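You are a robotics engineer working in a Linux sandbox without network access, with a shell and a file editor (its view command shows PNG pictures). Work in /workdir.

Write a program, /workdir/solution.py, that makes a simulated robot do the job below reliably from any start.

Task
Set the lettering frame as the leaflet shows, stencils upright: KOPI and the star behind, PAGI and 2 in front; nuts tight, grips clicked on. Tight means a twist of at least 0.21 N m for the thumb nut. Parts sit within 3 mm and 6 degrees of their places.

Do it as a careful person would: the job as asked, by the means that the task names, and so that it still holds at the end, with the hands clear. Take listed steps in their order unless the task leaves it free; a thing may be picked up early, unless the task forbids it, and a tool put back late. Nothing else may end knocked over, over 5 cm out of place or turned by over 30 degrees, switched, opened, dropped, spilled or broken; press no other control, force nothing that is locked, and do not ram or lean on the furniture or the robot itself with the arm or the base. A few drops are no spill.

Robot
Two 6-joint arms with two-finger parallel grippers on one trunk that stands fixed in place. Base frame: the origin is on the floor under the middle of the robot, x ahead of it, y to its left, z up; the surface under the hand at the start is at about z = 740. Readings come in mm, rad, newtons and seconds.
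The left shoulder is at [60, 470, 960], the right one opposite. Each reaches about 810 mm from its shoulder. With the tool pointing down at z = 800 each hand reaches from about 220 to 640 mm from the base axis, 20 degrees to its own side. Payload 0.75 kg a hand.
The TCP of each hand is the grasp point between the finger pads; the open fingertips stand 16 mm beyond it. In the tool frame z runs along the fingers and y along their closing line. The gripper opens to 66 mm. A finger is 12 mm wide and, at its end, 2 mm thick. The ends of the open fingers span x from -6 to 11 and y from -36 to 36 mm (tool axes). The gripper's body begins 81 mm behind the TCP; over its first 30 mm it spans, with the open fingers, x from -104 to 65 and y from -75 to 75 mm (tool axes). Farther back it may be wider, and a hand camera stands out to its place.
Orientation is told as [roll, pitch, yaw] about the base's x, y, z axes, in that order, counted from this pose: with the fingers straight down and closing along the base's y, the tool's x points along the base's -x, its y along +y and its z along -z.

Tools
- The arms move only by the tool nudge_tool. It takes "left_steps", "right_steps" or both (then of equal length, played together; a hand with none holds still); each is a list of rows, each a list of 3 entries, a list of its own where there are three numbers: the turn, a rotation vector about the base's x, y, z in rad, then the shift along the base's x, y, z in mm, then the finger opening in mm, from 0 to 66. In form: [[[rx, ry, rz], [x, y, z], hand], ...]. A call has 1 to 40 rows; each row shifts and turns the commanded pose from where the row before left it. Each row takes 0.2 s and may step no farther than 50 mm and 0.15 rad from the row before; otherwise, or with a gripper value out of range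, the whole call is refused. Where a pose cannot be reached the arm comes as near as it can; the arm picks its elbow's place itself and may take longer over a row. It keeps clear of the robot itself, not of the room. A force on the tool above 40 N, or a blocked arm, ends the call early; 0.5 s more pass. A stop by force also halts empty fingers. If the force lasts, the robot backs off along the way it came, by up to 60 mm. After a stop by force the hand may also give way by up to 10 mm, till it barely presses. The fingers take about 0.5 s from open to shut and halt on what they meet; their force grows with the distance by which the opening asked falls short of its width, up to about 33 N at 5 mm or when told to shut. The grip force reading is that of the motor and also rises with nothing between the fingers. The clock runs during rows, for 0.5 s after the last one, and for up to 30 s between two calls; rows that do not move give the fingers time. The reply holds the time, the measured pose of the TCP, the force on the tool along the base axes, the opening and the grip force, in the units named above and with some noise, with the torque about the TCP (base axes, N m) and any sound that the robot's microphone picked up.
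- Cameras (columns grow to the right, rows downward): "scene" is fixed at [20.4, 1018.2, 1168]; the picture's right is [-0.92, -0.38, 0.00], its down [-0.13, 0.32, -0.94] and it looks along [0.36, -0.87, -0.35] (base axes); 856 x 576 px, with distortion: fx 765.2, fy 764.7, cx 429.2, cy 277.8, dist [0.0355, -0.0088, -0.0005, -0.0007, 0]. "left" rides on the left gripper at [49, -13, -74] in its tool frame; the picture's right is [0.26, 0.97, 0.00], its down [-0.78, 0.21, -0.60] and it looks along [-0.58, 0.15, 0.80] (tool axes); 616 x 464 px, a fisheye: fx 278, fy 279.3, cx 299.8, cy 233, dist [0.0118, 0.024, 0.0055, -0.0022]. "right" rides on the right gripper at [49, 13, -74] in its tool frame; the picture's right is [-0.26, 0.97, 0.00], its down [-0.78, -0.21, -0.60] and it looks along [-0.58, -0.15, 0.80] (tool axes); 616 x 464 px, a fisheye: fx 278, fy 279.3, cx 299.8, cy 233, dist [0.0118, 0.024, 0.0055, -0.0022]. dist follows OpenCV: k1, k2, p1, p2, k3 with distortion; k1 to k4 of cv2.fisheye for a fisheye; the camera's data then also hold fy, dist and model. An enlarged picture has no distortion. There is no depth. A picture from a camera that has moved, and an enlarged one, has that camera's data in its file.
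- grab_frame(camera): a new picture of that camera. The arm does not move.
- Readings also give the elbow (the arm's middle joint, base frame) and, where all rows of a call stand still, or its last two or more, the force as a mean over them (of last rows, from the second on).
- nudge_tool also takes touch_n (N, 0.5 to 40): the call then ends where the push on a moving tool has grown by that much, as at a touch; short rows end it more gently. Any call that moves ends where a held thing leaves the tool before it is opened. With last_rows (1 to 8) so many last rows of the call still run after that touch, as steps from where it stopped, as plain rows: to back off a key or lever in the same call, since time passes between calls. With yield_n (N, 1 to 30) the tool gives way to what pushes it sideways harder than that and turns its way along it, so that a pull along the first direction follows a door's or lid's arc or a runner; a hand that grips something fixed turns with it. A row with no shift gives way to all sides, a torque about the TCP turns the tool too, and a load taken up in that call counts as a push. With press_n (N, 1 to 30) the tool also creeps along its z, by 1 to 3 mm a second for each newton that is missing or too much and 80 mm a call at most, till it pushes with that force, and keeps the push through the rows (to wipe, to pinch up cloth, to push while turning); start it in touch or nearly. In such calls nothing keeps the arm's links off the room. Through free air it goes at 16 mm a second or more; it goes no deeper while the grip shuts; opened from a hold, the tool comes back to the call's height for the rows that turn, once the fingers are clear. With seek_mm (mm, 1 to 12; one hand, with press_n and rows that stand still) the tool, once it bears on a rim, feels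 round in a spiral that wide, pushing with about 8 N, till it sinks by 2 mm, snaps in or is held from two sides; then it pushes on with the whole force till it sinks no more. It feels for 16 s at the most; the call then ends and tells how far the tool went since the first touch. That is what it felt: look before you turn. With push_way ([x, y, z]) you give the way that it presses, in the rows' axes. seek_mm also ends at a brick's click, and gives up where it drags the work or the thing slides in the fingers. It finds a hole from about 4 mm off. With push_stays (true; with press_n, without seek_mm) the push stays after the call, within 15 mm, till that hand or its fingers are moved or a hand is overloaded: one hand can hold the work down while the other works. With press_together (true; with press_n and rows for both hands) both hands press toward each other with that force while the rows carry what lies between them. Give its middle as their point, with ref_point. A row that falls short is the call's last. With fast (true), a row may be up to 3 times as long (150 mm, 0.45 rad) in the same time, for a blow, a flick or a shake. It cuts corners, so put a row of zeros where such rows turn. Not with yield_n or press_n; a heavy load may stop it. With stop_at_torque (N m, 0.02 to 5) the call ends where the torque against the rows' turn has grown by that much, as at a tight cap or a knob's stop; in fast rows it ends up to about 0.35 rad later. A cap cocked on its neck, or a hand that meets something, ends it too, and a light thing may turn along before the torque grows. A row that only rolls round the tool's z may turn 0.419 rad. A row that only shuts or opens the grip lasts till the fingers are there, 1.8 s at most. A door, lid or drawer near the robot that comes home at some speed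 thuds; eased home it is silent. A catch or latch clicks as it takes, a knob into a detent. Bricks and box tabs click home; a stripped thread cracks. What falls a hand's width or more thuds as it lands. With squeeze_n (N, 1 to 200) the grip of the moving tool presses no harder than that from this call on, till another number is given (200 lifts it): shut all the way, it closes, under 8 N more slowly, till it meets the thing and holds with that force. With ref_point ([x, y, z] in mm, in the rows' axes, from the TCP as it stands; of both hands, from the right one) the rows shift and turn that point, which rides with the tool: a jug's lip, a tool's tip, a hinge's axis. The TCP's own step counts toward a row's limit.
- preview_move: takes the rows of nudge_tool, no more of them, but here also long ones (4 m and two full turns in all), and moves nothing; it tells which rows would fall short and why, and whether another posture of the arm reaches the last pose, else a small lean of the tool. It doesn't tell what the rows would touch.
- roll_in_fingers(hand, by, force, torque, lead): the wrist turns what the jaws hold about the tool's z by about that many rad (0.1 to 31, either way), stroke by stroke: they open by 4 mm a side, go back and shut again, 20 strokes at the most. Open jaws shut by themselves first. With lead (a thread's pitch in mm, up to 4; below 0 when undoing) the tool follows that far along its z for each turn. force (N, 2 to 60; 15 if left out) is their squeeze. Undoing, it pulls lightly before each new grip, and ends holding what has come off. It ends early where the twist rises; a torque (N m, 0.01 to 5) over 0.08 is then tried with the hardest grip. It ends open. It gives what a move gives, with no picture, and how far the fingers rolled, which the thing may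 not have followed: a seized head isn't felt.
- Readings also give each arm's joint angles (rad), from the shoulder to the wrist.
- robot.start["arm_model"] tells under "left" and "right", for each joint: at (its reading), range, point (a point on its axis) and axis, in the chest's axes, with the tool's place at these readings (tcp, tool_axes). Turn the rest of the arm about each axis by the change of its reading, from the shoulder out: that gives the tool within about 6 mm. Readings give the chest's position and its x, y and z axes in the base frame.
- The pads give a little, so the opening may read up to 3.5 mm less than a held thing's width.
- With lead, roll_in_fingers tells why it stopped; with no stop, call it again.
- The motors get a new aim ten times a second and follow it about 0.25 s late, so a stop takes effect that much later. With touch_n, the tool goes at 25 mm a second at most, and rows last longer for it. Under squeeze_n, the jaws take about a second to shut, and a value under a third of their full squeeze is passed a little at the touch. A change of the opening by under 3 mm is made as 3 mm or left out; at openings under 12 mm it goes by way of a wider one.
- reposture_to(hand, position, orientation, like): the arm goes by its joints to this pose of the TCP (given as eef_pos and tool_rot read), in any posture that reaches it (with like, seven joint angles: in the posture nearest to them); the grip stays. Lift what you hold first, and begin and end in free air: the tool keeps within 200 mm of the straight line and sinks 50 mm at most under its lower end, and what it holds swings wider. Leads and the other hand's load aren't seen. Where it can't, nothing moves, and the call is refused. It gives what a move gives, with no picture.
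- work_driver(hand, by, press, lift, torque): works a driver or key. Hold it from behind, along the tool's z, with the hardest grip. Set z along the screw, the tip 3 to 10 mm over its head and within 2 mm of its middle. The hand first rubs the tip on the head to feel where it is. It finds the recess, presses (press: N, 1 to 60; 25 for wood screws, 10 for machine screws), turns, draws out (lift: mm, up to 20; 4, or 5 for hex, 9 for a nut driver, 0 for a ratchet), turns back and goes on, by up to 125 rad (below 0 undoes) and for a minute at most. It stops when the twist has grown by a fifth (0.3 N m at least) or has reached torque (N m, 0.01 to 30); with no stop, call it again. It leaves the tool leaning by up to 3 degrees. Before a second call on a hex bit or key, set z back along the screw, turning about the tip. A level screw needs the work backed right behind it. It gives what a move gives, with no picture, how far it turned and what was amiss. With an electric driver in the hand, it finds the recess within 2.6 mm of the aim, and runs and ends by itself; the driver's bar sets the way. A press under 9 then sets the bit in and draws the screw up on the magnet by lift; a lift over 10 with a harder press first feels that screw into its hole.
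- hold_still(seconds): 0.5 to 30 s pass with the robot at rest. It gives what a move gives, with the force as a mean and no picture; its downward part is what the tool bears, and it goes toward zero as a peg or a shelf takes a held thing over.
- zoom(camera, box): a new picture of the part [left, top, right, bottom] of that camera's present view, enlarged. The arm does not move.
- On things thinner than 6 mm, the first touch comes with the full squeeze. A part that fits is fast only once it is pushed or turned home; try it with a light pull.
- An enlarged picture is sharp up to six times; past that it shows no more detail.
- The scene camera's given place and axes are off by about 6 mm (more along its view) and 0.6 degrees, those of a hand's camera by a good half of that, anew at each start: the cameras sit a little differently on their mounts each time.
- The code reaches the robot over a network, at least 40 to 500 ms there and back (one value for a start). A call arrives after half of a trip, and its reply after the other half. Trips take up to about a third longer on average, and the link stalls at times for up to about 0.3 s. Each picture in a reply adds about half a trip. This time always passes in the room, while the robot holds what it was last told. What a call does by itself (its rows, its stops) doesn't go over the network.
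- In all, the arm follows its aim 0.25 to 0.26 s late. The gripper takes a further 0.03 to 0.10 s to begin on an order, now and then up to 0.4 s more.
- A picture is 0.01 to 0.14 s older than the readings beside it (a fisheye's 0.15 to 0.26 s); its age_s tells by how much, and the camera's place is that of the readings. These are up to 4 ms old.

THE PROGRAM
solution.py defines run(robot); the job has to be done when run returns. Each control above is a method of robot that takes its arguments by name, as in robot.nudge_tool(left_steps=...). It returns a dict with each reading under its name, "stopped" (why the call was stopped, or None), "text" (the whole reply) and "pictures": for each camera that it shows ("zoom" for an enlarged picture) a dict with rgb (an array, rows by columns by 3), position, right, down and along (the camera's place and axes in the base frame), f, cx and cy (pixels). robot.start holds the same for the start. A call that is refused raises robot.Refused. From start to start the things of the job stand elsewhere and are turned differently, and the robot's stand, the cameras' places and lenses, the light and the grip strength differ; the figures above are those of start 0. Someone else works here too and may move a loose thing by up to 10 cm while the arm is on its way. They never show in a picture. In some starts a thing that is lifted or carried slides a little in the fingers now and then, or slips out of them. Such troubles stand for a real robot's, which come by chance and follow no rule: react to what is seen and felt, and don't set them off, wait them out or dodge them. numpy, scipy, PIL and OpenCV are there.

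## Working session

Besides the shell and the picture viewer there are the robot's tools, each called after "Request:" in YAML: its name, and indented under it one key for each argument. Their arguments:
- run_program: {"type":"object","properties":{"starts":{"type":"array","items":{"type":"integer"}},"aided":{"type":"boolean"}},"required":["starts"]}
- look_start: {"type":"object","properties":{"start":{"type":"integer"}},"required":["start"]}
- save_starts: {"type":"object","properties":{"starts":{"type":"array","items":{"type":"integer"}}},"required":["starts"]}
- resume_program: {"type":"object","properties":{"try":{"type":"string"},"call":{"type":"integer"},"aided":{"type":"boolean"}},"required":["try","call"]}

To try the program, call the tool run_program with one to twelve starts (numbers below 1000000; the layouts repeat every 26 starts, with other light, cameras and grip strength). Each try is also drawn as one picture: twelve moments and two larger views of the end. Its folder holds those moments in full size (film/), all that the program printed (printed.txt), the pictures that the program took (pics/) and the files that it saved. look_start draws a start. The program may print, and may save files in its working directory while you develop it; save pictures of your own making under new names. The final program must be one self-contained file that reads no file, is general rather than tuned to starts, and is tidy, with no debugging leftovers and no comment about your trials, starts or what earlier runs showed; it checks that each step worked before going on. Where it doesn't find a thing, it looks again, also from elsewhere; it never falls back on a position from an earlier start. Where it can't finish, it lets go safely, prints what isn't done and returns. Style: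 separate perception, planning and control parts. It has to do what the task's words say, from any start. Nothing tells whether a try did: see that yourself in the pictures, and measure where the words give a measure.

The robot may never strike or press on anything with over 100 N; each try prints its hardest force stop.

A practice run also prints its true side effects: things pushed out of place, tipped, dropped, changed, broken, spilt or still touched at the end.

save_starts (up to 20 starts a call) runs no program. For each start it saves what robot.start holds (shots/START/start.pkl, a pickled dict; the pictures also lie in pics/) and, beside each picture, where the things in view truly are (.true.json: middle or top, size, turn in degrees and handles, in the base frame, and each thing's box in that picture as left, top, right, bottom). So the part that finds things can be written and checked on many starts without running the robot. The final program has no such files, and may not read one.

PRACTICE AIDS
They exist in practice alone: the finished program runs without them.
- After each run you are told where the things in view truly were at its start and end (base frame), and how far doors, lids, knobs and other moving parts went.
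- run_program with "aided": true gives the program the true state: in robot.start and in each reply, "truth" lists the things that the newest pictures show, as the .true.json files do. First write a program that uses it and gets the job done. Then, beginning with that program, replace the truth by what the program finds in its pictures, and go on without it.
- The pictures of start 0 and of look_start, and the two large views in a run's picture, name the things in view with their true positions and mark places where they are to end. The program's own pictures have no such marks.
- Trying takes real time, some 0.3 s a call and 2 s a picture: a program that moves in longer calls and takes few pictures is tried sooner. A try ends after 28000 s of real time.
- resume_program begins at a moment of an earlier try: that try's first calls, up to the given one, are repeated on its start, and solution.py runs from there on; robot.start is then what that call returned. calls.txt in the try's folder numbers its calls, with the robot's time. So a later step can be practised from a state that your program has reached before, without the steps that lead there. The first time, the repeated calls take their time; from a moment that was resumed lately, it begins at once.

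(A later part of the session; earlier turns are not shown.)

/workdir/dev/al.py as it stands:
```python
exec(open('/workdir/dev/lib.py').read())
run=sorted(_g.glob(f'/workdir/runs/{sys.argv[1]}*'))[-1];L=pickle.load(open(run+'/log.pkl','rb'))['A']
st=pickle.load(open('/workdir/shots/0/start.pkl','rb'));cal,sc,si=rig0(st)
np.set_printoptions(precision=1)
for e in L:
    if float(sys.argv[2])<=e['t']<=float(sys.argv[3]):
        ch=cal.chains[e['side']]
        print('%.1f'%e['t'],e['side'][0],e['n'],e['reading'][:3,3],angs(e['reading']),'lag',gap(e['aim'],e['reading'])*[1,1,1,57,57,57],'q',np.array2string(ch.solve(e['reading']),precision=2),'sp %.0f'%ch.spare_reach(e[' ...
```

```bash
cd /workdir && sed -n 312,372p runs/052_start134/said.txt | cut -c1-190; python3 dev/al.py 052_start134 1268 1290
```

```text
  stroke   1  90 w26.9 h40.40 miss [ 0.2 -1.2 -1.4] felt [ 1.2 -1.3] F [-4.8 -6.   4.2] Mz 0.10 t 968.9
  stroke   0  57 w26.9 h40.20 miss [ 0.1 -1.2 -0.1] felt [ 0.5 -1.5] F [-4.8 -4.3  6.3] Mz 0.03 t 977.3
  nut seen [71.  47.1 69.3 47.2 14.2 15.1] [ 0.9 -0.7  0.   0.4 -0.2  1.4] view 108 slide [-99.8  -5.8  -3.3]
pick nut [388.8 251.  748.5] left 27.5 [-179    0    0] skew 0 cost 3.0 last True t 981.3
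  [109] left NOT PLACED 0.55 51 1 [ 0.7  0.1 -0.1] [ 0. -0. -0.]
  seen 0.45 [0. 0. 0.] view 109
TROUBLE set_nut the part is not where it was t 995.9
  found [('nut', [393, 250, 750], 15)] of ['nut']
pick nut [393.  250.3 750.1] left 27.5 [ -1   0 -13] skew 0 cost 4.1 last True t 1007.1
  seen 0.61 [-1.4 -0.3  0.3] view 113
  miss [-1.  -0.1 -1.2] opening 28.1 grip force 28.3
  lifted [ 0.2 -1.9 27.3]
  grip 0.54 [-0.4  0.5  0.6] [-0.4 -5.9  0.9] view 114 True 0.85 121
  post 0.7 [1.6 0.4 0. ]
  tap [0.2 5.5] [-0.2  5.5  8. ] [ 1.3  6.3 -0.9] [-5.8  3.4 14.5]
  tap [0.5 0. ] [-0.8 -0.4  9.6] [ 1.  -1.7 -1. ] [-6.3  4.  15.3]
  tap [0.2 0.5] [-0.8  0.4 10.4] [ 0.5  0.4 -4.9] [ 1.5 -1.1  6.4]
  nut turned [ 0.5 -0.3 -0.3] [-2.3  1.9  7.1] felt [1.  0.6 0. ]
swing left 0 180
  sighted [79.9 79.2] [ 1.8  0.   0.2  0.1 -0.  -0.7] change [ 1.2 -0.2  0. ] view 115 True slide [-99.1  -5.5  -3.3]
  stroke  18 162 w26.9 h46.59 miss [-0.   1.   1.5] felt [ 1.3 -0.2] F [0.1 0.4 9.5] Mz 0.05 t 1060.0
  stroke  -1 181 w26.9 h45.96 miss [0.1 0.2 0.9] felt [ 1.3 -0. ] F [-0.8  1.   4.9] Mz -0.02 t 1076.0
  stroke  -0 180 w26.9 h45.34 miss [-0.3 -0.6 -0.8] felt [ 1.1 -0.3] F [-1.3  1.1  6.4] Mz -0.01 t 1093.3
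  stroke  -0 180 w26.9 h44.71 miss [ 0.2 -0.6 -0.6] felt [ 0.8 -0.2] F [ 2.4 -1.1  6. ] Mz 0.02 t 1109.3
  sighted [80.  54.7] [ 2.   0.2 -0.1  0.  -0.  -0.9] change [-0.5  0.1  0. ] view 116 True slide [-99.5  -5.6  -2.9]
  stroke   0 179 w26.9 h44.09 miss [0.4 0.4 1.5] felt [2.4 0.4] F [-1.6  1.6  3.2] Mz 0.06 t 1127.2
  stroke  -0 180 w26.9 h43.46 miss [-0.2  1.2  1.3] felt [2.7 0.6] F [ 3.2 -1.7 10.1] Mz 0.08 t 1143.5
  stroke  -1 180 w26.9 h42.84 miss [0.2 0.2 0.8] felt [3.  0.5] F [ 0.3 -0.7  9.5] Mz 0.04 t 1161.6
  stroke  -0 180 w26.9 h42.21 miss [-0.   1.1  1.3] felt [3.3 0.8] F [-1.   2.7  8. ] Mz 0.07 t 1180.0
  sighted [80.3 76.4] [ 2.3  0.3  0.   0.  -0.  -0.3] change [-0.1 -0.5  0. ] view 117 True slide [-99.2  -5.6  -3.2]
  stroke   0 180 w26.9 h41.59 miss [-0.   1.1  1.2] felt [2.2 0.2] F [-2.4  2.  11.4] Mz 0.01 t 1197.0
  stroke  -0 180 w26.9 h40.96 miss [0.1 0.5 0.7] felt [2.  0.3] F [-0.5  1.  12.1] Mz 0.03 t 1214.5
  stroke  -0 180 w26.9 h40.34 miss [0.1 0.8 0.5] felt [1.8 0.2] F [ 0.8 -0.5 11.1] Mz 0.04 t 1231.2
  stroke   0  40 w26.9 h40.20 miss [ 0.1 -0.5  0.8] felt [1.9 0.1] F [-10.1   8.   10.3] Mz 0.07 t 1242.5
  nut seen [83.4 53.8 82.5 48.9 80.1 23.4] [ 1.   0.4  0.8 -0.1 -0.4 -0.6] view 118 slide [-98.7  -5.6  -3.1]
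pick nut [461.7 263.8 763.9] left 27.5 [ 17 -37 -14] skew 0 cost 16.5 last False t 1248.9
  seen 0.67 [-0.6 -1.2  0.1] view 119
  miss [1.5 0.7 2.6] opening 28.5 grip force 27.6
  lifted [ 0.1 -1.8 23.7]
  grip 0.55 [-0.5  0.1 -0.6] [ 0.1  0.2 -0. ] view 120 False 1.0 13 [-0. -0.  0.]
  place [512.  364.  765.7] [60 53  0] hover miss [ 0.1 -0.9 -0.7] end miss [-0.3 -0.6  0.9] [-10.    4.4   8.2]
  [121] left NOT PLACED 0.9 28 0 [-0.1 -0.1  0. ] [0. 0. 0.]
  lies 0.55 [ 0.1  1.8 -0.7]
pick nut [512.1 365.8 765. ] left 27.5 [-116   55   -2] skew 0 cost 5.8 last True t 1276.8
  FELL SHORT [136.4 -73.7  12.8   2.2  -0.6  99.6]
TROUBLE set_nut the hand was stopped on its way t 1281.6
  FELL SHORT [196.6 161.  -48.9 -14.2 -22.2  23.4]
TROUBLE set_nut the hand was stopped on its way t 1283.0
  FELL SHORT [194.5 161.1 -48.7 -14.4 -21.6  23.8]
TROUBLE set_nut the hand was stopped on its way t 1284.1
  FELL SHORT [191.  159.8 -48.2 -14.4 -21.2  23.7]
TROUBLE set_nut the hand was stopped on its way t 1285.2
  FELL SHORT [187.9 159.  -48.8 -14.2 -20.4  23. ]
TROUBLE set_nut the hand was stopped on its way t 1286.3
  FELL SHORT [186.5 156.9 -48.5 -14.4 -20.2  23. ]
TROUBLE set_nut the hand was stopped on its way t 1287.4
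  FELL SHORT [185.2 156.5 -48.3 -14.5 -20.1  23. ]
TROUBLE set_nut the hand was stopped on its way t 1288.5
Traceback (most recent call last):
  File "solution.py", line 3269, in run
    try: main(j);print('OK',end=' ')
1270.1 l 15 [507.1 346.  803.4] [60 55  0] lag [ 0.7  0.7 -4.5  0.2  0.6  0.5] q [ 0.63  0.75  1.65 -1.06  1.19  2.32] sp 138 F [ 1.6 -1.1  1.9] 28.5 [-0.3 -1.  -2.2] 
1271.6 l 1 [506.9 347.  789.4] [60 55  1] lag [ 5.9 -3.7 -2.3 -1.2 -0.2  0.3] q [ 0.63  0.79  1.64 -1.07  1.19  2.35] sp 133 F [-5.   4.1  3.3] 28.5 [-0.9  0.1 -2.5] 
1272.4 l 1 [507.9 346.  791.1] [60 55  0] lag [ 7.9 -4.2  9.9 -1.9 -1.3  0.5] q [ 0.63  0.78  1.64 -1.08  1.19  2.35] sp 133 F [ 0.6  0.8 -4.4] 28.5 [ 0.1 -0.9 -0.7] 
1273.9 l 4 [507.5 346.3 783.8] [60 55  1] lag [ 6.2 -2.1 -5.1 -1.1 -0.2  0.5] q [ 0.63  0.8   1.63 -1.08  1.18  2.36] sp 130 F [-10.    4.4   8.2] 28.5 [0. 0. 0.] 
1275.7 l 1 [507.2 346.3 783.6] [60 55  1] lag [ 6.5 -2.1 -4.9 -1.  -0.3  0.5] q [ 0.63  0.8   1.64 -1.08  1.18  2.36] sp 131 F [-1.2 -0.4 -0.4] 34.5 [0. 0. 0.] 
1276.8 l 2 [506.7 345.9 820.7] [60 55  1] lag [ 3.5 -0.5  5.4 -1.1 -0.4  0.9] q [ 0.63  0.71  1.65 -1.05  1.21  2.29] sp 143 F [ 5.6 -4.2 -4.4] 34.5 [-0.1 -0.5  2.1] 
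1281.6 l 25 [653.6 283.4 826.6] [-17  55   0] lag [-140.4   81.2  -20.8    0.3    3.   -99.9] q [ 0.31  0.71  1.62 -3.04  0.16  3.04] sp 137 F [-6.1  1.1  2.2] 40.5 [0. 0. 0.] 
1283.0 l 9 [618.6 250.3 835.8] [-21  50   1] lag [-198.2 -160.9   51.2   15.8   22.9  -22.7] q [ 0.38  0.63  1.68 -2.56  0.05  2.55] sp 152 F [ 6.8 -2.1 -5.8] 66.0 [0. 0. 0.] 
1284.1 l 8 [616.5 250.5 835.9] [-21  50   1] lag [-196.3 -161.    49.7   16.1   22.3  -23.1] q [ 0.38  0.63  1.68 -2.53  0.04  2.54] sp 153 F [ 6.8 -1.6 -5.5] 66.0 [0. 0. 0.] 
1285.2 l 8 [613.  249.7 836.1] [-21  49   1] lag [-192.8 -160.1   48.8   16.    22.   -23.1] q [ 0.39  0.62  1.69 -2.44  0.04  2.44] sp 156 F [ 5.8 -1.2 -5.9] 66.0 [0. 0. 0.] 
1286.3 l 8 [610.  248.3 835.8] [-22  48   0] lag [-189.9 -158.6   48.3   16.    21.3  -22.3] q [ 0.39  0.61  1.7  -2.58  0.02  2.58] sp 157 F [ 5.2 -0.8 -5.2] 66.0 [0. 0. 0.] 
1287.4 l 8 [608.6 246.8 835.8] [-22  48   0] lag [-188.1 -156.6   47.6   16.2   21.1  -22.2] q [ 0.39  0.61  1.7  -2.44  0.02  2.45] sp 157 F [ 6.4 -1.3 -5.5] 66.0 [0. 0. 0.] 
1288.5 l 8 [607.2 246.8 835.7] [-22  48   0] lag [-186.6 -156.5   47.9   16.2   20.8  -22.3] q [ 0.39  0.61  1.7  -2.36  0.01  2.36] sp 158 F [ 6.6 -1.1 -5.7] 66.0 [0. 0. 0.] 
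1289.6 l 18 [606.8 247.  835.8] [-22  48   0] lag [-180.1 -184.   -21.   -43.5   71.    90.4] q [ 0.39  0.61  1.7  -2.4   0.02  2.41] sp 158 F [ 6.7 -0.9 -4.4] 40.9 [0. 0. 0.] 
```

```bash
cd /workdir && sed -n 334,398p runs/052_start139/said.txt | cut -c1-190
```

```text
  stroke  -0 180 w26.6 h40.34 miss [-0.3  0.8  1.2] felt [-1.9  0.7] F [ 7.7 -4.5  7.3] Mz 0.04 t 1502.9
  stroke  -0  41 w26.6 h40.20 miss [0.  0.  0.8] felt [-1.9  0.8] F [-6.8  4.2  4.7] Mz 0.10 t 1516.5
  nut seen [88.1 51.8 88.2 51.9 15.6 15.3] [-0.6  0.3  1.6 -0.2 -0.2  0.3] view 111 slide [-28.    2.4   1.3]
pick nut [281.4 -56.7 752.1] right 27.5 [96 16 16] skew 0 cost 4.8 last True t 1522.8
  seen 0.31 [0. 0. 0.] view 112
TROUBLE set_nut the part is not where it was t 1531.2
  found [] of ['nut']
  found [('nut', [469, -214, 763], 168)] of ['nut']
TROUBLE set_nut no grip reaches t 1550.2
TROUBLE set_nut no grip reaches t 1561.2
  [123] left NOT PLACED 0.55 40 1 [ 0.2  0.  -0. ] [ 0. -0. -0.]
  gone nut [ 468.7 -213.8  762.7] 0.36
  found [] of ['nut']
  found [('nut', [282, -111, 752], 47)] of ['nut']
pick nut [ 281.6 -110.6  752.3] right 27.5 [ 57 -32  -5] skew 0 cost 3.7 last True t 1647.2
  [135] right NOT PLACED 1.0 29 4 [-0.4 -0.  -0.2] [ 0.   0.1 -0. ]
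  seen 0.11 [0. 0. 0.] view 135
TROUBLE set_nut the part is not where it was t 1651.7
  found [('nut', [465, -211, 768], 131)] of ['nut']
TROUBLE set_nut no grip reaches t 1663.4
shortfall 57.6134830845383
  dragged [-14.2  -3.7  -0.    0.    0.   -0.8] [ 14.2 -12.2  -5.9] 28.1
  dragged [-6.9 -6.6 -0.   0.   0.  -0.8] [15.1 -9.7 -5.9] 28.1
  dragged [-4.7 -5.9 -0.   0.   0.  -1.2] [ 7.1  0.7 -5. ] 28.1
  dragged [ 1.2 -0.3 -0.  -0.   0.  -1.4] [ 0.9 10.6  0.5] 28.1
  frame [-2.1  3.   0.   0.   0.   1. ]
  nut seen [85.8 59.9 85.7 68.3 14.9 16.4] [ 0.3  1.8  0.8 -0.2 -0.2  0.6] view 141 slide [-47.2   2.3   1.5]
swing right 25 90
  nut seen [84.8 62.  84.6 66.1 14.  17.1] [ 0.4  1.6  0.6 -0.1 -0.2  0.9] view 142 slide [-47.4   2.3   1.6]
  nut seen [77.7 48.4 77.1 46.1 18.2 30.4] [-0.   1.5  1.7 -0.6 -0.2 -0.8] view 143 slide [-47.1   2.1   1.1]
swing left 0 180
  nut seen [74.8 47.4 76.1 47.6 22.9 32.3] [-0.2  1.5  2.  -0.2 -0.1 -0.4] view 144 slide [-47.4   2.4   1. ]
  nut seen [84.7 52.  85.  49.2 33.3 13.5] [-0.2  1.7  1.6 -0.3 -0.2  0.5] view 145 slide [-47.2   2.8   1.1]
swing left 0 180
  nut seen [86.3 46.6 86.  46.2 31.5 17.6] [ 0.2  1.5  1.2 -0.3 -0.5  0.1] view 146 slide [-46.9   2.9   1.2]
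TROUBLE set_nut no grip reaches t 1720.8
TROUBLE set_nut no grip reaches t 1728.0
TROUBLE set_nut no grip reaches t 1734.1
  [154] left NOT PLACED 0.61 49 1 [ 0.3  0.1 -0.1] [ 0. -0. -0.]
  [155] left NOT PLACED 0.72 54 0 [0.1 0.7 0.1] [ 0. -0.  0.]
  [157] right NOT PLACED 0.58 125 1 [0.1 0.3 0. ] [0. 0. 0.]
  gone nut [ 464.8 -210.9  768.4] 0.32
  found [('nut', [279, -58, 751], 165)] of ['nut']
pick nut [278.8 -57.8 751.4] right 27.5 [130  49  -9] skew 0 cost 17.8 last False t 1789.1
  seen 0.4 [0. 0. 0.] view 164
TROUBLE set_nut the part is not where it was t 1813.8
  found [('nut', [535, 98, 796], 149)] of ['nut']
pick nut [534.7  97.9 796.1] left 27.5 [-178  -22   -1] skew 0 cost 11.5 last False t 1826.1
  seen 0.32 [0. 0. 0.] view 168
TROUBLE set_nut the part is not where it was t 1841.4
  found [] of ['nut']
  found [('nut', [287, 31, 754], 84)] of ['nut']
pick nut [287.5  31.2 754.2] right 27.5 [-36 -13  -7] skew 0 cost 10.2 last False t 1860.5
  seen 0.26 [0. 0. 0.] view 173
TROUBLE set_nut the part is not where it was t 1870.5
  found [] of ['nut']
  found [] of ['nut']
  found [] of ['nut']
  found [] of ['nut']
  found [('nut', [281, -58, 752], 43)] of ['nut']
pick nut [280.6 -57.6 752. ] right 27.5 [-56 -35  12] skew 0 cost 4.7 last True t 1993.4
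  seen 0.13 [0. 0. 0.] view 194
TROUBLE set_nut the part is not where it was t 2002.3
Traceback (most recent call last):
  File "solution.py", line 3269, in run
```

```bash
cd /workdir && sed -n 1,30p runs/052_start139/said.txt | cut -c1-330; grep -n 'pick nut\|pick grip\|found\|gone' runs/052_start139/said.txt | cut -c1-160 | head -30; cat src/d_find.py
```

```text
  found [('I', [455, -278, 760], 0), ('I', [523, -216, 760], 0), ('*', [621, -350, 760], 0), ('P', [358, -196, 760], 0), ('7', [538, -350, 760], 0), ('K', [538, -278, 760], 0), ('2', [372, -278, 760], 0), ('A', [455, -350, 760], 0), ('P', [621, -206, 760], 0), ('O', [372, -350, 760], 0), ('R', [455, -206, 760], 0), ('G', [607, -
  found [('plate', [495, 369, 765], 0)] of ['plate']
  found [('grip', [367, -121, 765], 83), ('grip', [371, 244, 765], 83)] of ['grip', 'grip']
  found [('nut', [378, 12, 760], 0), ('nut', [316, -53, 754], 91), ('nut', [357, 140, 760], 0), ('nut', [281, -57, 752], 47)] of ['nut', 'nut', 'nut', 'nut']
DONE finding the frame and the parts
CHECKPOINT s1 t 51.6
shortfall 58.003955850794796
pick nut [377.9  11.8 760.1] left 27.5 [67  0  0] skew 0 cost 3.5 last True t 51.6
  seen 0.74 [0.1 0.2 0.2] view 14
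  miss [-1.1 -0.7 -0.8] opening 26.6 grip force 33.4
  lifted [-1.4  0.6 24.4]
  grip 0.81 [-0.1  0.  -0.4] [-0.2 -1.3  0. ] view 15 True 0.9 44 [0.1 0.1 0.1]
  place [366.  188.  760.1] [ 0 -1  0] hover miss [-0.  -1.1  0.3] end miss [-0.4 -0.3  0.4] [0.2 0.6 8.5]
  lies 0.58 [-0.3 -0.2  0.3]
pick grip [ 367.4 -121.1  765.3] right 27.5 [-33  46   0] skew 0 cost 9.2 last True t 93.5
  seen 0.81 [-2.2 -1.9  0.4] view 17
  miss [0.7 0.1 0.4] opening 26.3 grip force 33.3
  lifted [ 0.1  0.7 25.8]
  grip 0.8 [ 0.8 -0.  -0.4] [-0.1  0.7  0. ] view 18 True 1.0 41 [-0.   0.   0.4]
  place [365.  94. 772.] [-75 -37   0] hover miss [ 0.   0.5 -1.1] end miss [ 1.4 -0.   1.5] [-1.7 -1.7  3.7]
  place [365.  94. 772.] [-75 -37   0] hover miss [ 0.   0.5 -1.1] end miss [1.5 0.2 1.5] [3.4 3.5 4.8]
  place [365.  94. 772.] [-75 -37   0] hover miss [ 0.   0.5 -1.1] end miss [ 1.5 -0.1  1.4] [ 3.6  3.5 -1.7]
  place [365.  94. 772.] [-75 -37   0] hover miss [ 0.   0.5 -1.1] end miss [-1.2  0.6  1.4] [ 7.1  9.1 -4.7]
  place [365.  94. 772.] [-75 -37   0] hover miss [ 0.   0.5 -1.1] end miss [-1.4  0.7  1.4] [ 6.6  9.5 -4.4]
  lies 0.84 [-1.8  0.1  0.3]
  dragged [-11.1  -6.4  -0.    0.    0.    0.5] [ 12.3 -11.6  -5.3] 29.9
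  dragged [-7.  -5.  -0.   0.   0.  -0.6] [12.2 -7.7 -5.3] 29.9
  dragged [ 0.1 -1.8 -0.  -0.   0.  -1.9] [ 9.1 -3.8 -5.9] 29.9
  frame [-0.9  5.4  0.   0.   0.   1.5]
DONE bringing the frame within reach
1:  found [('I', [455, -278, 760], 0), ('I', [523, -216, 760], 0), ('*', [621, -350, 760], 0), ('P', [358, -196, 760], 0), ('7', [538, -350, 760], 0), ('K', [53
2:  found [('plate', [495, 369, 765], 0)] of ['plate']
3:  found [('grip', [367, -121, 765], 83), ('grip', [371, 244, 765], 83)] of ['grip', 'grip']
4:  found [('nut', [378, 12, 760], 0), ('nut', [316, -53, 754], 91), ('nut', [357, 140, 760], 0), ('nut', [281, -57, 752], 47)] of ['nut', 'nut', 'nut', 'nut']
8:pick nut [377.9  11.8 760.1] left 27.5 [67  0  0] skew 0 cost 3.5 last True t 51.6
15:pick grip [ 367.4 -121.1  765.3] right 27.5 [-33  46   0] skew 0 cost 9.2 last True t 93.5
132:  found [('2', [431, -300, 760], 0)] of ['2']
226:pick nut [356.9 139.8 760.1] left 27.5 [-80   0   0] skew 0 cost 7.5 last False t 672.8
235:pick nut [374.9   0.4 760.4] right 27.5 [-1 22  0] skew 0 cost 4.0 last True t 709.6
275:pick nut [365.7 187.8 760.4] left 27.5 [-135    0    0] skew 0 cost 3.0 last True t 1002.9
303:pick nut [315.9 -52.9 753.9] left 27.5 [179  -2   0] skew 0 cost 10.3 last False t 1252.7
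310:pick nut [425.5 237.8 765.1] left 27.5 [ 60 -44   0] skew 0 cost 5.6 last True t 1283.5
337:pick nut [281.4 -56.7 752.1] right 27.5 [96 16 16] skew 0 cost 4.8 last True t 1522.8
340:  found [] of ['nut']
341:  found [('nut', [469, -214, 763], 168)] of ['nut']
345:  gone nut [ 468.7 -213.8  762.7] 0.36
346:  found [] of ['nut']
347:  found [('nut', [282, -111, 752], 47)] of ['nut']
348:pick nut [ 281.6 -110.6  752.3] right 27.5 [ 57 -32  -5] skew 0 cost 3.7 last True t 1647.2
352:  found [('nut', [465, -211, 768], 131)] of ['nut']
375:  gone nut [ 464.8 -210.9  768.4] 0.32
376:  found [('nut', [279, -58, 751], 165)] of ['nut']
377:pick nut [278.8 -57.8 751.4] right 27.5 [130  49  -9] skew 0 cost 17.8 last False t 1789.1
380:  found [('nut', [535, 98, 796], 149)] of ['nut']
381:pick nut [534.7  97.9 796.1] left 27.5 [-178  -22   -1] skew 0 cost 11.5 last False t 1826.1
384:  found [] of ['nut']
385:  found [('nut', [287, 31, 754], 84)] of ['nut']
386:pick nut [287.5  31.2 754.2] right 27.5 [-36 -13  -7] skew 0 cost 10.2 last False t 1860.5
389:  found [] of ['nut']
390:  found [] of ['nut']


# =====================================================================================
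# Perception: finding things
# =====================================================================================

VIEW_PLAY = spread(0.7, 0.4 * DEG)


def level_grid(xs, ys, z, cell):
    """Points on a level; rows run along x, columns along y."""
    x, y = np.meshgrid(*(np.arange(first, last + 1e-6 * cell, cell) for first, last in (xs, ys)), indexing="ij")
    return np.dstack([x, y, np.full(x.shape, float(z))])


def seen_at(view, points, bodies=()):
    """How the picture looks at these points, and which of them it shows."""
    shown = view.visible(points.reshape(-1, 3), bodies).reshape(points.shape[:-1])
    return view.sample(view.looks, view.project(points)), shown


def detail(values, shown, reach):
    """The values less their local mean; zero where nothing is shown."""
    weight = shown.astype(np.float32)
    mean = cv2.GaussianBlur(values * weight[..., None], (0, 0), reach)
    return (values - mean / (cv2.GaussianBlur(weight, (0, 0), reach)[..., None] + 1e-3)) * weight[..., None]


def best_places(scores, count, apart):
    """Indices of the highest peaks; the last two axes are places."""
    scores, found = scores.copy(), []
    for _ in range(count):
        index = np.unravel_index(scores.argmax(), scores.shape)
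        found.append((scores[index], index))
        i, j = index[-2:]
        scores[..., max(i - apart, 0):i + apart + 1, max(j - apart, 0):j + apart + 1] = -np.inf
    return found


def flat_guesses(views, shape, level, xs, ys, yaws, count, contrast=0.5, cell=3.0):
    """Poses (x, y, yaw) at which a flat shape, seen from above on the board, best matches the pictures' hues."""
    grid = level_grid(xs, ys, level, cell)
    total, weight = np.zeros(grid.shape[:2] + (2,), np.float32), np.zeros(grid.shape[:2], np.float32)
    for view in views:
        looks, shown = seen_at(view, grid)
        total += np.clip(detail(looks[..., 1:], shown, 30 / cell), -contrast, contrast)
        weight += shown
    hues = total / np.maximum(weight, 1)[..., None]
    half = cell * np.ceil(shape.radius / cell + 3)
    patch = level_grid((-half, half), (-half, half), 0, cell)
    scores = []
    for yaw in yaws:
        eye = Z * 1e4
        paint = cast([Body(shape, flat_pose(0, 0, 0, yaw))], eye, unit(patch.reshape(-1, 3) - eye))[1]
        model = LOOKS[np.where(paint == UNKNOWN, BOARD, paint), 1:].reshape(patch.shape[:2] + (2,))
        near = ndimage.binary_dilation((paint != UNKNOWN).reshape(patch.shape[:2]), iterations=int(15 / cell))
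        model = np.clip(detail(model.astype(np.float32), near, 30 / cell), -0.5, 0.5)
        scores.append(sum(cv2.filter2D(hues[..., k], -1, model[..., k], borderType=cv2.BORDER_CONSTANT)
                          for k in range(2)) / (model ** 2).sum())
    return [np.r_[grid[i, j, :2], yaws[k]] for _, (k, i, j) in best_places(np.array(scores), count, int(30 / cell))]


def colour_cast(view, scene):
    """How the light and the camera shift the looks in this view, judged by the board."""
    points = apply(scene.bench.T, level_grid(BOARD_X, BOARD_Y, 0, 12)).reshape(-1, 3)
    looks, shown = seen_at(view, points, scene.bodies)
    weights = 1 / np.linalg.norm(points[shown] - view.at, axis=1) ** 2
    if shown.sum() < 20:
        return np.zeros(3)
    return np.quantile(looks[shown], 0.5, axis=0, weights=weights, method="inverted_cdf") - LOOKS[BOARD]


def ramp(values, low, high):
    return np.clip((values - low) / (high - low), 0, 1)


def closed(image, radius):
    """The image with its dark spots up to this radius filled in."""
    disc = cv2.getStructuringElement(cv2.MORPH_ELLIPSE, (2 * int(radius) + 1,) * 2)
    return cv2.morphologyEx(image.astype(np.float32), cv2.MORPH_CLOSE, disc)


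def telltale(shape, looks, shown, cell):
    """For looks on a level grid: how surely each shows the colour that marks this kind of part."""
    light, red_blue, red_green = np.moveaxis(looks, -1, 0)
    if shape is KNOB:
        return ramp(red_green, 0.42, 0.7)
    if shape is STENCIL:
        return ramp(-red_blue, 0.35, 0.6)
    around = closed(np.where(shown, light, 0), 26 / cell)
    return ramp(around - light, 0.15, 0.45) * ramp(np.abs(red_blue), 0.25, 0.12) * ramp(np.abs(red_green), 0.11, 0.05)


def hint_map(shape, views, scene, heights, cell=3.0):
    """Points just over the known surfaces, and how much the views tell of an unknown part at each."""
    grid = apply(scene.bench.T, level_grid((TABLE_EDGE - 25, BOARD_X[1] + 15), WORK_Y, 0, cell))
    ground = heights(grid.reshape(-1, 3)).reshape(grid.shape[:2])
    grid[..., 2] = np.maximum(ground + {STENCIL: 3.3, NUT: 10, KNOB: 14}[shape], BOARD_Z)
    total, weight = np.zeros(grid.shape[:2]), np.full(grid.shape[:2], 0.15)
    for view in views:
        rays = unit(grid - view.at).reshape(-1, 3)
        depth, paint, owner = cast(scene.bodies + view.hand, view.at, rays)
        pixels = view.project(grid)
        explained = (paint == FINGER) | (paint == RED) | (paint == BLACK) | (paint == BLUE)
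        shown = view.inside(pixels) & ~ndimage.binary_dilation(explained.reshape(grid.shape[:2]), iterations=2)
        worth = shown * (rays[:, 2] ** 2).reshape(shown.shape) * ramp(np.linalg.norm(grid - view.at, axis=-1), 520, 250)
        total += worth * telltale(shape, view.sample(view.looks, pixels) - colour_cast(view, scene), shown, cell)
        weight += worth
    return grid, total / weight


def axis_turns(rings, spins):
    """Rotations that tip z by each ring's angle toward so many headings, after each spin about z."""
    return [turn(Z * 2 * np.pi * k / count) @ turn(Y * tip * DEG) @ turn(Z * spin * DEG)
            for tip, count in rings for k in range(count) for spin in spins]


# The ways in which a part may lie, the usual ones first.
POSTURES = {
    STENCIL: [axis_turns([(0, 1)], range(0, 180, 15)),
              axis_turns([(20, 6), (180, 1)], range(0, 180, 22)) + axis_turns([(90, 16)], (0, 90))],
    NUT: [axis_turns([(0, 1), (180, 1)], (0, 15, 30)),
          axis_turns([(22, 8), (50, 12), (130, 12), (158, 8)], (0, 22.5)) + axis_turns([(90, 16)], (0,))],
    KNOB: [axis_turns([(0, 1), (180, 1), (55, 12), (83, 16), (110, 12)], (0,))],
    PLATE: [axis_turns([(0, 1)], (0,))]}


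def nearest_views(views, point, scene, count):
    """The views that show the surroundings of a point best; newer ones count for more."""
    ring = point + 16 * np.array([X, Y, -X, -Y, Z, 2 * X, 2 * Y, -2 * X, -2 * Y])
    worth = [view.visible(ring, scene.fixtures, 12).mean() ** 2 / norm(point - view.at) for view in views]
    order = np.argsort(worth)[::-1][:count]
    return [views[k] for k in order if worth[k] > 0.25 * worth[order[0]] and worth[k] > 0]


def lowest_gap(shape, T, heights):
    """How far a part at this pose floats over what is under it."""
    points = apply(T, PART_SKINS[shape])
    return float(np.sort(points[:, 2] - heights(points))[1])


def refit(body, views, scene, information, reaches=(7, 4, 2.5), behind=UNKNOWN, starts=0):
    """Fits a body to the views, from its pose and, unless that fits very well, from so many others around it.

    Several views may turn a little against each other. Returns the best fit's merit from 0 to 1.
    """
    def fit_from(T):
        body.T, probes = T, [copy.copy(view) for view in views]
        things = [body] + probes[1:]
        outlines, _ = fit([(probe, body) for probe in probes], things, expected, held, scene.bodies, reaches,
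                          limit=250, behind=behind)
        step = np.concatenate([gap(thing.T, T) for thing, T in zip(things, expected)])
        return merit_of(outlines, tolerance) - 0.001 * (step @ held @ step), body.T

    expected = [body.T] + [view.T for view in views[1:]]
    held = block_diag(information, *[VIEW_PLAY] * len(views[1:]))
    magnification = max(view.focal[0] / norm(view.at - apply(body.T, body.shape.middle)) for view in views)
    tolerance = 1.8 if body.shape is PLATE else np.clip(0.47 * magnification, 0.9, 2.5)
    fits = [fit_from(body.T)]
    if starts and fits[0][0] < 0.8:
        fits += map(fit_from, promising_poses(Body(body.shape, expected[0]), views, scene.bodies, information, behind, starts))
    merit, body.T = max(fits, key=lambda result: result[0])
    return merit


def rim_centre(seed, views, cell=1.5):
    """The middle of the pale rim of a stencil near the seed, at the seed's level."""
    grid = level_grid((-66, 66), (-66, 66), 0, cell)
    ridges, weight = 0, 0.3
    for view in views:
        looks, shown = seen_at(view, seed + grid)
        pale = looks[..., 0] - np.abs(looks[..., 1] - np.median(looks[..., 1]) + 0.3)
        ridges, weight = ridges + shown * ramp(pale + closed(-pale, 5 / cell), 0.05, 0.3), weight + shown
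    scores = 0
    for yaw in np.arange(0, 180, 10) * DEG:
        outside = (np.abs(grid[20:-20, 20:-20] @ turn(Z * yaw))[..., :2] - (23.75, 17.75)).max(-1)
        ring = (np.abs(outside) < 2.5).astype(np.float32)
        scores = np.maximum(scores, cv2.filter2D((ridges / weight).astype(np.float32), -1, ring / ring.sum()))
    scores *= np.linalg.norm(grid, axis=-1) < 32
    return seed + grid[np.unravel_index(scores.argmax(), scores.shape)]


def search_pose(shape, seed, views, scene, heights):
    """The likeliest pose of a part near the seed, and its merit from 0 to 1."""
    shifts = level_grid((-10, 10), (-10, 10), 0, 2.5).reshape(-1, 3)
    levels = np.unique(np.quantile(heights(seed + shifts * shape.radius / 12), (0.25, 0.85), method="nearest").round())
    seeds = [rim_centre(np.r_[seed[:2], level + 16], views) if shape is STENCIL else seed for level in levels]
    best, merit = None, 0
    for group, rotations in enumerate(POSTURES[shape]):
        trials = []
        for rotation, (level, seed) in itertools.product(rotations, zip(levels, seeds)):
            body = Body(shape, pose((*seed[:2], level - (shape.corners @ rotation[2]).min()), rotation))
            outlines = [o for o in (Outline(view, body, scene.bodies, 50) for view in views) if len(o)]
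            if outlines:
                scores = sum(edge_scores([o], o.view.project(apply(body.T, o.local) + shifts[:, None]), 3) * len(o)
                             for o in outlines) / (sum(map(len, outlines)) + 10)
                trials.append((scores.max(), moved(body.T, shifts[scores.argmax()])))
        for _, T in sorted(trials, key=lambda trial: -trial[0])[:12 if group or shape is KNOB else 4]:
            body = Body(shape, T)
            worth = refit(body, views, scene, spread(6, 20 * DEG), (6, 5, 4, 2.5))
            worth -= min(0.05 * max(abs(lowest_gap(shape, body.T, heights)) - 1.5, 0), 0.25)
            if worth > merit:
                best, merit = body, worth
            if merit > 0.8:
                break
        if merit > 0.72:
            break
    return best, merit


def is_plausible(body, views, scene):
    """Whether a body is apart from the known parts; a nut, whose colour tells little, must show more than one edge."""
    core = body.at + 5 * np.array([X, Y, -X, -Y])
    outlines = [Outline(view, body, scene.bodies) for view in views]
    return (height_map(scene.parts)[map_cells(core)].max() < body.at[2]
            and all(norm(body.at - part.at) > 0.8 * body.shape.radius for part in scene.parts if part.shape is body.shape)
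            and (body.shape is not NUT or any(len(o) > 10 and norm(o.normals.mean(0)) < 0.85 for o in outlines)))


def levelled(T):
    """The pose with its z axis turned upright."""
    axis = np.cross(T[:3, 2], Z)
    return moved(T, np.r_[0, 0, 0, unit(axis) * tilt_of(T)])


def grounded(body, view, heights):
    """The pose of a body that lies about on level ground, once it is moved along the line of sight to touch it."""
    T = levelled(body.T) if tilt_of(body.T) < 6 * DEG else body.T
    air, ray = lowest_gap(body.shape, T, heights), unit(body.at - view.at)
    if abs(air) > 5 or ray[2] > -0.4 or np.ptp(heights(apply(T, PART_SKINS[body.shape]))) > 1:
        return body.T
    return moved(T, -ray * air / ray[2])


def find_parts(shape, count, views, scene, heights, cell=3.0):
    """Adds to the scene up to so many parts of this shape that the views show and the scene lacks."""
    grid, hints = hint_map(shape, views, scene, heights, cell)
    hints = cv2.GaussianBlur(hints, (0, 0), (10 if shape is STENCIL else 7) / cell)
    found = []
    for _ in range(count + 6):
        seed = grid[np.unravel_index(hints.argmax(), hints.shape)]
        if len(found) == count or hints.max() < (0.008 if shape is STENCIL else 0.25):
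            break
        near = nearest_views(views, seed, scene, 4)
        body, merit = search_pose(shape, seed, near, scene, heights)
        LOGF.append((shape,seed,hints.max(),merit,body,near)) #DEV
        hints[np.linalg.norm((grid - seed)[..., :2], axis=-1) < 16] = 0
        on_frame = body and heights(body.at[None])[0] > BOARD_Z + 3
        if merit > (0.68 if on_frame and shape is not STENCIL else 0.56) and is_plausible(body, near, scene):
            body.T = grounded(body, near[0], heights)
            found.append(body)
            scene.parts.append(body)
            hints[np.linalg.norm((grid - body.at)[..., :2], axis=-1) < 1.1 * shape.radius] = 0
    return found
LOGF=[] #DEV


def find_plate(views, scene, heights):
    """Adds the clamp plate to the scene if the views show it lying about flat, on the board or on the frame."""
    corners = apply(scene.bench.T, BENCH.solids[0].corners)
    xs, ys = np.c_[corners.min(0) - 60, corners.max(0) + 60][:2]
    shifts = level_grid((-12, 12), (-30, 30), 0, 2.0).reshape(-1, 3)
    best, most = [], 0.6
    for level in (13, PLATE_Z + 2, STUD_TOP + 3):
        guesses = [flat_pose(x, y, BOARD_Z + level, yaw) for x, y, yaw in
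                   flat_guesses(views, PLATE, BOARD_Z + level + 4, xs, ys, np.arange(0, 180, 5) * DEG, 12, 0.08)]
        for T in [T for T in guesses if lowest_gap(PLATE, T, heights) > -3][:5]:
            plate, near = Body(PLATE, T), nearest_views(views, T[:3, 3], scene, 5)
            for _ in range(2):
                outlines = [o for o in (Outline(view, plate, scene.bodies, 150) for view in near) if len(o)]
                if sum(map(len, outlines)) > 100 and most < 0.75:
                    scores = sum(edge_scores([o], o.view.project(apply(plate.T, o.local + shifts[:, None])), 3) * len(o)
                                 for o in outlines)
                    plate.T = plate.T @ pose(shifts[scores.argmax()])
                    merit = refit(plate, near, scene, spread((8, 8, 4), 3 * DEG), (9, 6, 4, 2.5))
                    LOGF.append((PLATE,merit,copy.copy(plate))) #DEV
                    if merit > most and lowest_gap(PLATE, plate.T, heights) > -5:
                        best, most = [copy.copy(plate)], merit
        if best:
            break
    scene.parts += best
    return best


def aligned_views(body, views, scene):
    """Copies of the best views of a body, each moved till the body's outline lies on its edges.

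    If none fits, a body that has no name yet gets them as they are.
    """
    near, aligned = nearest_views(views, body.at, scene, 4), []
    for view in map(copy.copy, near):
        probe = Body(body.shape, body.T)
        with scene.without(body):
            merit = refit(probe, [view], scene, spread((3, 3, 1.5), 2 * DEG), starts=2)
        if merit > 0.55:
            view.T = body.T @ inverse(probe.T) @ view.T
            aligned.append(view)
    return aligned or ([] if body.name else near)


def floor_picture(body, views):
    """A stencil's floor as the views show it: 1 in the sign, 0 beside it; and how well each cell was seen."""
    points = apply(body.T, level_grid((18, -18), (13.5, -13.5), -5, -1.5))
    total, weight = 0, np.full(points.shape[:2], 1e-6)
    for view in views:
        shown = ndimage.binary_erosion(view.visible(points.reshape(-1, 3), [Body(STENCIL_WALLS, body.T)])
                                       .reshape(weight.shape), border_value=1)
        if shown.sum() > 60:
            red = view.sample(view.colour, view.project(points))[..., 0]
            bright = np.maximum(ndimage.maximum_filter(red * shown, 5), 0.6 * np.quantile(red[shown], 0.92))
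            worth = shown * (150 / norm(view.at - body.at)) ** 4 * (unit(view.at - body.at) @ body.T[:3, 2]) ** 2
            total, weight = total + worth * ramp(red / bright, 0.35, 0.85), weight + worth
    return total / weight, np.minimum(weight / 0.03, 1)


def sign_misfits(body, views):
    """How badly each of the signs fits a stencil, as its axes stand and turned half round."""
    picture, weight = floor_picture(body, views)
    nudges = list(itertools.product((-1, 0, 1), repeat=2))
    return np.array([[min((weight * (picture - np.roll(GLYPHS[sign][::way, ::way], nudge, (0, 1))) ** 2).sum()
                          for nudge in nudges) for way in (1, -1)] for sign in SIGNS])


def other_reading(stencil, view):
    """The sign and the turn of its top, if a close view clearly shows others than an upright stencil is taken to have."""
    misfits = sign_misfits(stencil, [view])
    say('  sign',stencil.name,misfits[SIGNS.index(stencil.name)],SIGNS[misfits.min(1).argmin()],np.sort(misfits.ravel())[:3]) #DEV
    readings = {(SIGNS[sign], 0 if SIGNS[sign] in SYMMETRIC else way * np.pi)
                for sign, way in np.argwhere(misfits < 1.5 * misfits.min() + 5)}
    if stencil.T[2, 2] > 0.9 and len(readings) == 1 and (stencil.name, 0) not in readings:
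        return readings.pop()
    return None


def name_stencils(spare_names, views, scene):
    """Deals out their own and the spare names to the loose stencils, and turns their x axes to the tops of the signs."""
    stencils = [part for part in scene.loose if part.shape is STENCIL]
    names = spare_names + [stencil.name for stencil in stencils if stencil.name]
    misfits = np.array([sign_misfits(s, aligned_views(s, views, scene)) for s in stencils])
    misfits = misfits[:, [SIGNS.index(name) for name in names]]
    misfits[..., 0] -= [[12 * (stencil.name == name) for name in names] for stencil in stencils]
    for row, column in zip(*linear_sum_assignment(misfits.min(2))):
        stencil, name, way = stencils[row], names[column], misfits[row, column].argmin()
        if name in SYMMETRIC:
            way = stencil.name != name and stencil.T[0, 0] < 0
        stencil.name, stencil.T = name, stencil.T @ flat_pose(0, 0, 0, way * np.pi)
```

```bash
cd /workdir && cat dev/track.py; python3 dev/track.py 052_start139 345,95,760 0 194 45
```

```text
exec(open('/workdir/dev/lib.py').read())
run=sys.argv[1];p=np.array(eval(sys.argv[2]),float);a,b=int(sys.argv[3]),int(sys.argv[4]);rad=float(sys.argv[5]) if len(sys.argv)>5 else 55
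L,P=runviews(run);ims=[]
for i in range(a,min(b,len(L['V']))):
    v,sc=getview(L,P,i)
    if not v.visible(p[None],[])[0]: continue
    c=v.project(p);r=max(int(rad*278/norm(v.at-p)),20)
    im=cv2.getRectSubPix(v.rgb,(2*r,2*r),tuple(map(float,c)));im=cv2.resize(im,(220,220),interpolation=cv2.INTER_CUBIC)
    cv2.putText(im,'%d %s t%.0f'%(i,v.side[0],v.d['t']),(3,14),0,.5,(255,255,0));ims.append(im)
save(tile(ims[:40],8))
```

View /workdir/dev/a.png

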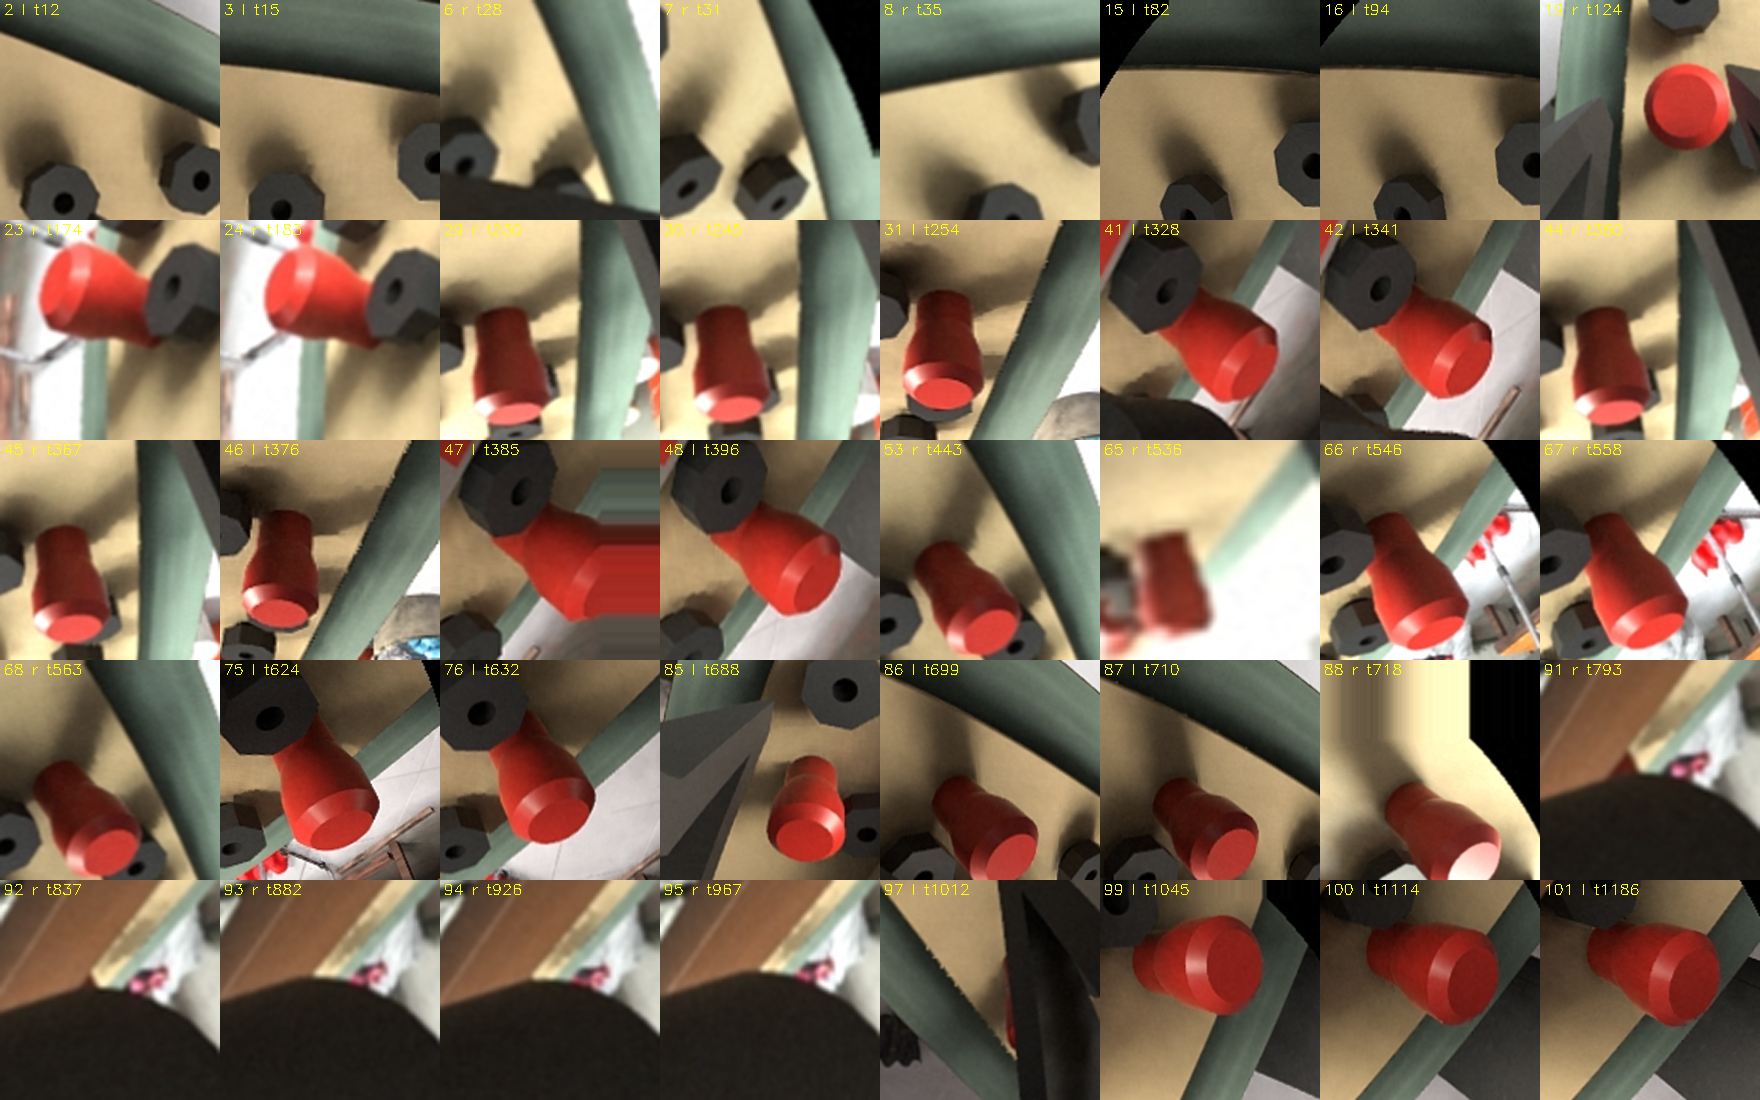

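```bash
cd /workdir && sed -n 80,140p dev/lib.py; ls dev/*.py | tr '\n' ' '; grep -n "TABLE_EDGE\|WORK_Y\|BOARD_X" src/b_models.py | head
```

```text
    L,P=runviews(run);ims=[]
    for i in idx:
        v,sc=getview(L,P,i);O=[Outline(v,b,sc.bodies) for b in sc.bodies] if over else []
        if v.d['load'] and over:
            h=v.hand[-1];v.carried=v.carried[:-1];O.append(Outline(v,h,sc.bodies,behind=METAL))
        for o in O: o.search(3)
        ims.append(draw(v,O,k,crop,f"{i%len(L['V'])} {v.side} t={v.d['t']:.0f} {v.d['placed']} {v.d['share']:.2f} {v.d['count']}",.8))
    save(tile(ims,n),f)
exec(open('/workdir/dev/tail.py').read().split('def dump')[0])
class FakeRobot:
    def __init__(s,st): s.start=st
def offline(path,s=0): return restore(FakeRobot(pickle.load(open(f'/workdir/shots/{s}/start.pkl','rb'))),path)
def atview(run,ck,i):
    j=offline(f'/workdir/runs/{run}/{ck}.ckpt',int(run.split('start')[1])%26);d=pickle.load(open(f'/workdir/runs/{run}/log.pkl','rb'))['V'][i]
    j.scene.parts=[Body(shape_of(n),T,n) for n,T in d['parts']];j.scene.frame.T=d['frame'];j.scene.fitted={}
    for p in j.lying_on_frame(j.scene.parts):
        if p.T[2,2]>.999: j.scene.fitted[p]=inverse(d['frame'])@p.T
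    return j
def hopinfo(h): return None if h is None else '%s w%g pick %s place %s at %s last %s cost %.1f'%(h.side,h.width,angs(h.pick),angs(h.place),h.rest[:3,3].round(),h.last,h.cost)
dev/al.py dev/bundle.py dev/cam.py dev/crops.py dev/e45.py dev/e45b.py dev/e45c.py dev/e46.py dev/e47.py dev/e48.py dev/e49.py dev/e50.py dev/ed.py dev/errs.py dev/ev1.py dev/events.py dev/exp1.py dev/exp10.py dev/exp11.py dev/exp12.py dev/exp13.py dev/exp14.py dev/exp15.py dev/exp16.py dev/exp17.py dev/exp18.py dev/exp19.py dev/exp2.py dev/exp3.py dev/exp4.py dev/exp5.py dev/exp51.py dev/exp6.py dev/exp7.py dev/exp8.py dev/exp9.py dev/far.py dev/final_check.py dev/fing.py dev/fingers.py dev/fingfit.py dev/full.py dev/gripfit.py dev/head0.py dev/head1.py dev/head2.py dev/jamplan.py dev/kinfit.py dev/lag.py dev/lag2.py dev/lag3.py dev/lat.py dev/lib.py dev/mc0.py dev/mc1.py dev/mc2.py dev/mc3.py dev/mem.py dev/mem2.py dev/mont.py dev/mountev.py dev/near.py dev/order.py dev/pc2.py dev/picks.py dev/pinfit.py dev/places.py dev/plansim.py dev/postcheck.py dev/resurvey.py dev/show.py dev/signs.py dev/signs2.py dev/stiff.py dev/stiff2.py dev/stiff3.py dev/studfit.py dev/sw.py dev/t1.py dev/t10.py dev/t11.py dev/t12.py dev/t13.py dev/t14.py dev/t15.py dev/t16.py dev/t17.py dev/t18.py dev/t2.py dev/t3.py dev/t4.py dev/t49.py dev/t4b.py dev/t4c.py dev/t4d.py dev/t5.py dev/t6.py dev/t7.py dev/t76.py dev/t8.py dev/t9.py dev/tail.py dev/track.py dev/zooms.py dev/zs.py 22:BOARD_X, BOARD_Y = (-195.0, 135.0), (-450.0, 450.0)   # in the frame's axes
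23:TABLE_EDGE, WORK_Y = -235.0, (-545.0, 510.0)          # beyond these the table is not cleared for the job
47:    return Shape([box(BOARD_X, BOARD_Y, (TABLE_Z - BOARD_Z, 0), BOARD),
48:                  box((TABLE_EDGE, 330), (-800, 700), (-40, TABLE_Z - BOARD_Z), TABLE, UNKNOWN)], 4.0)
176:STENCILS_PLACE = Shape([box(BOARD_X, (BOARD_Y[0], -235), (0, 5), UNKNOWN)], 200)
182:                         UNKNOWN), box((-150, 200), (-800, WORK_Y[0] - 15), (-12, 60), UNKNOWN)], 200)
```

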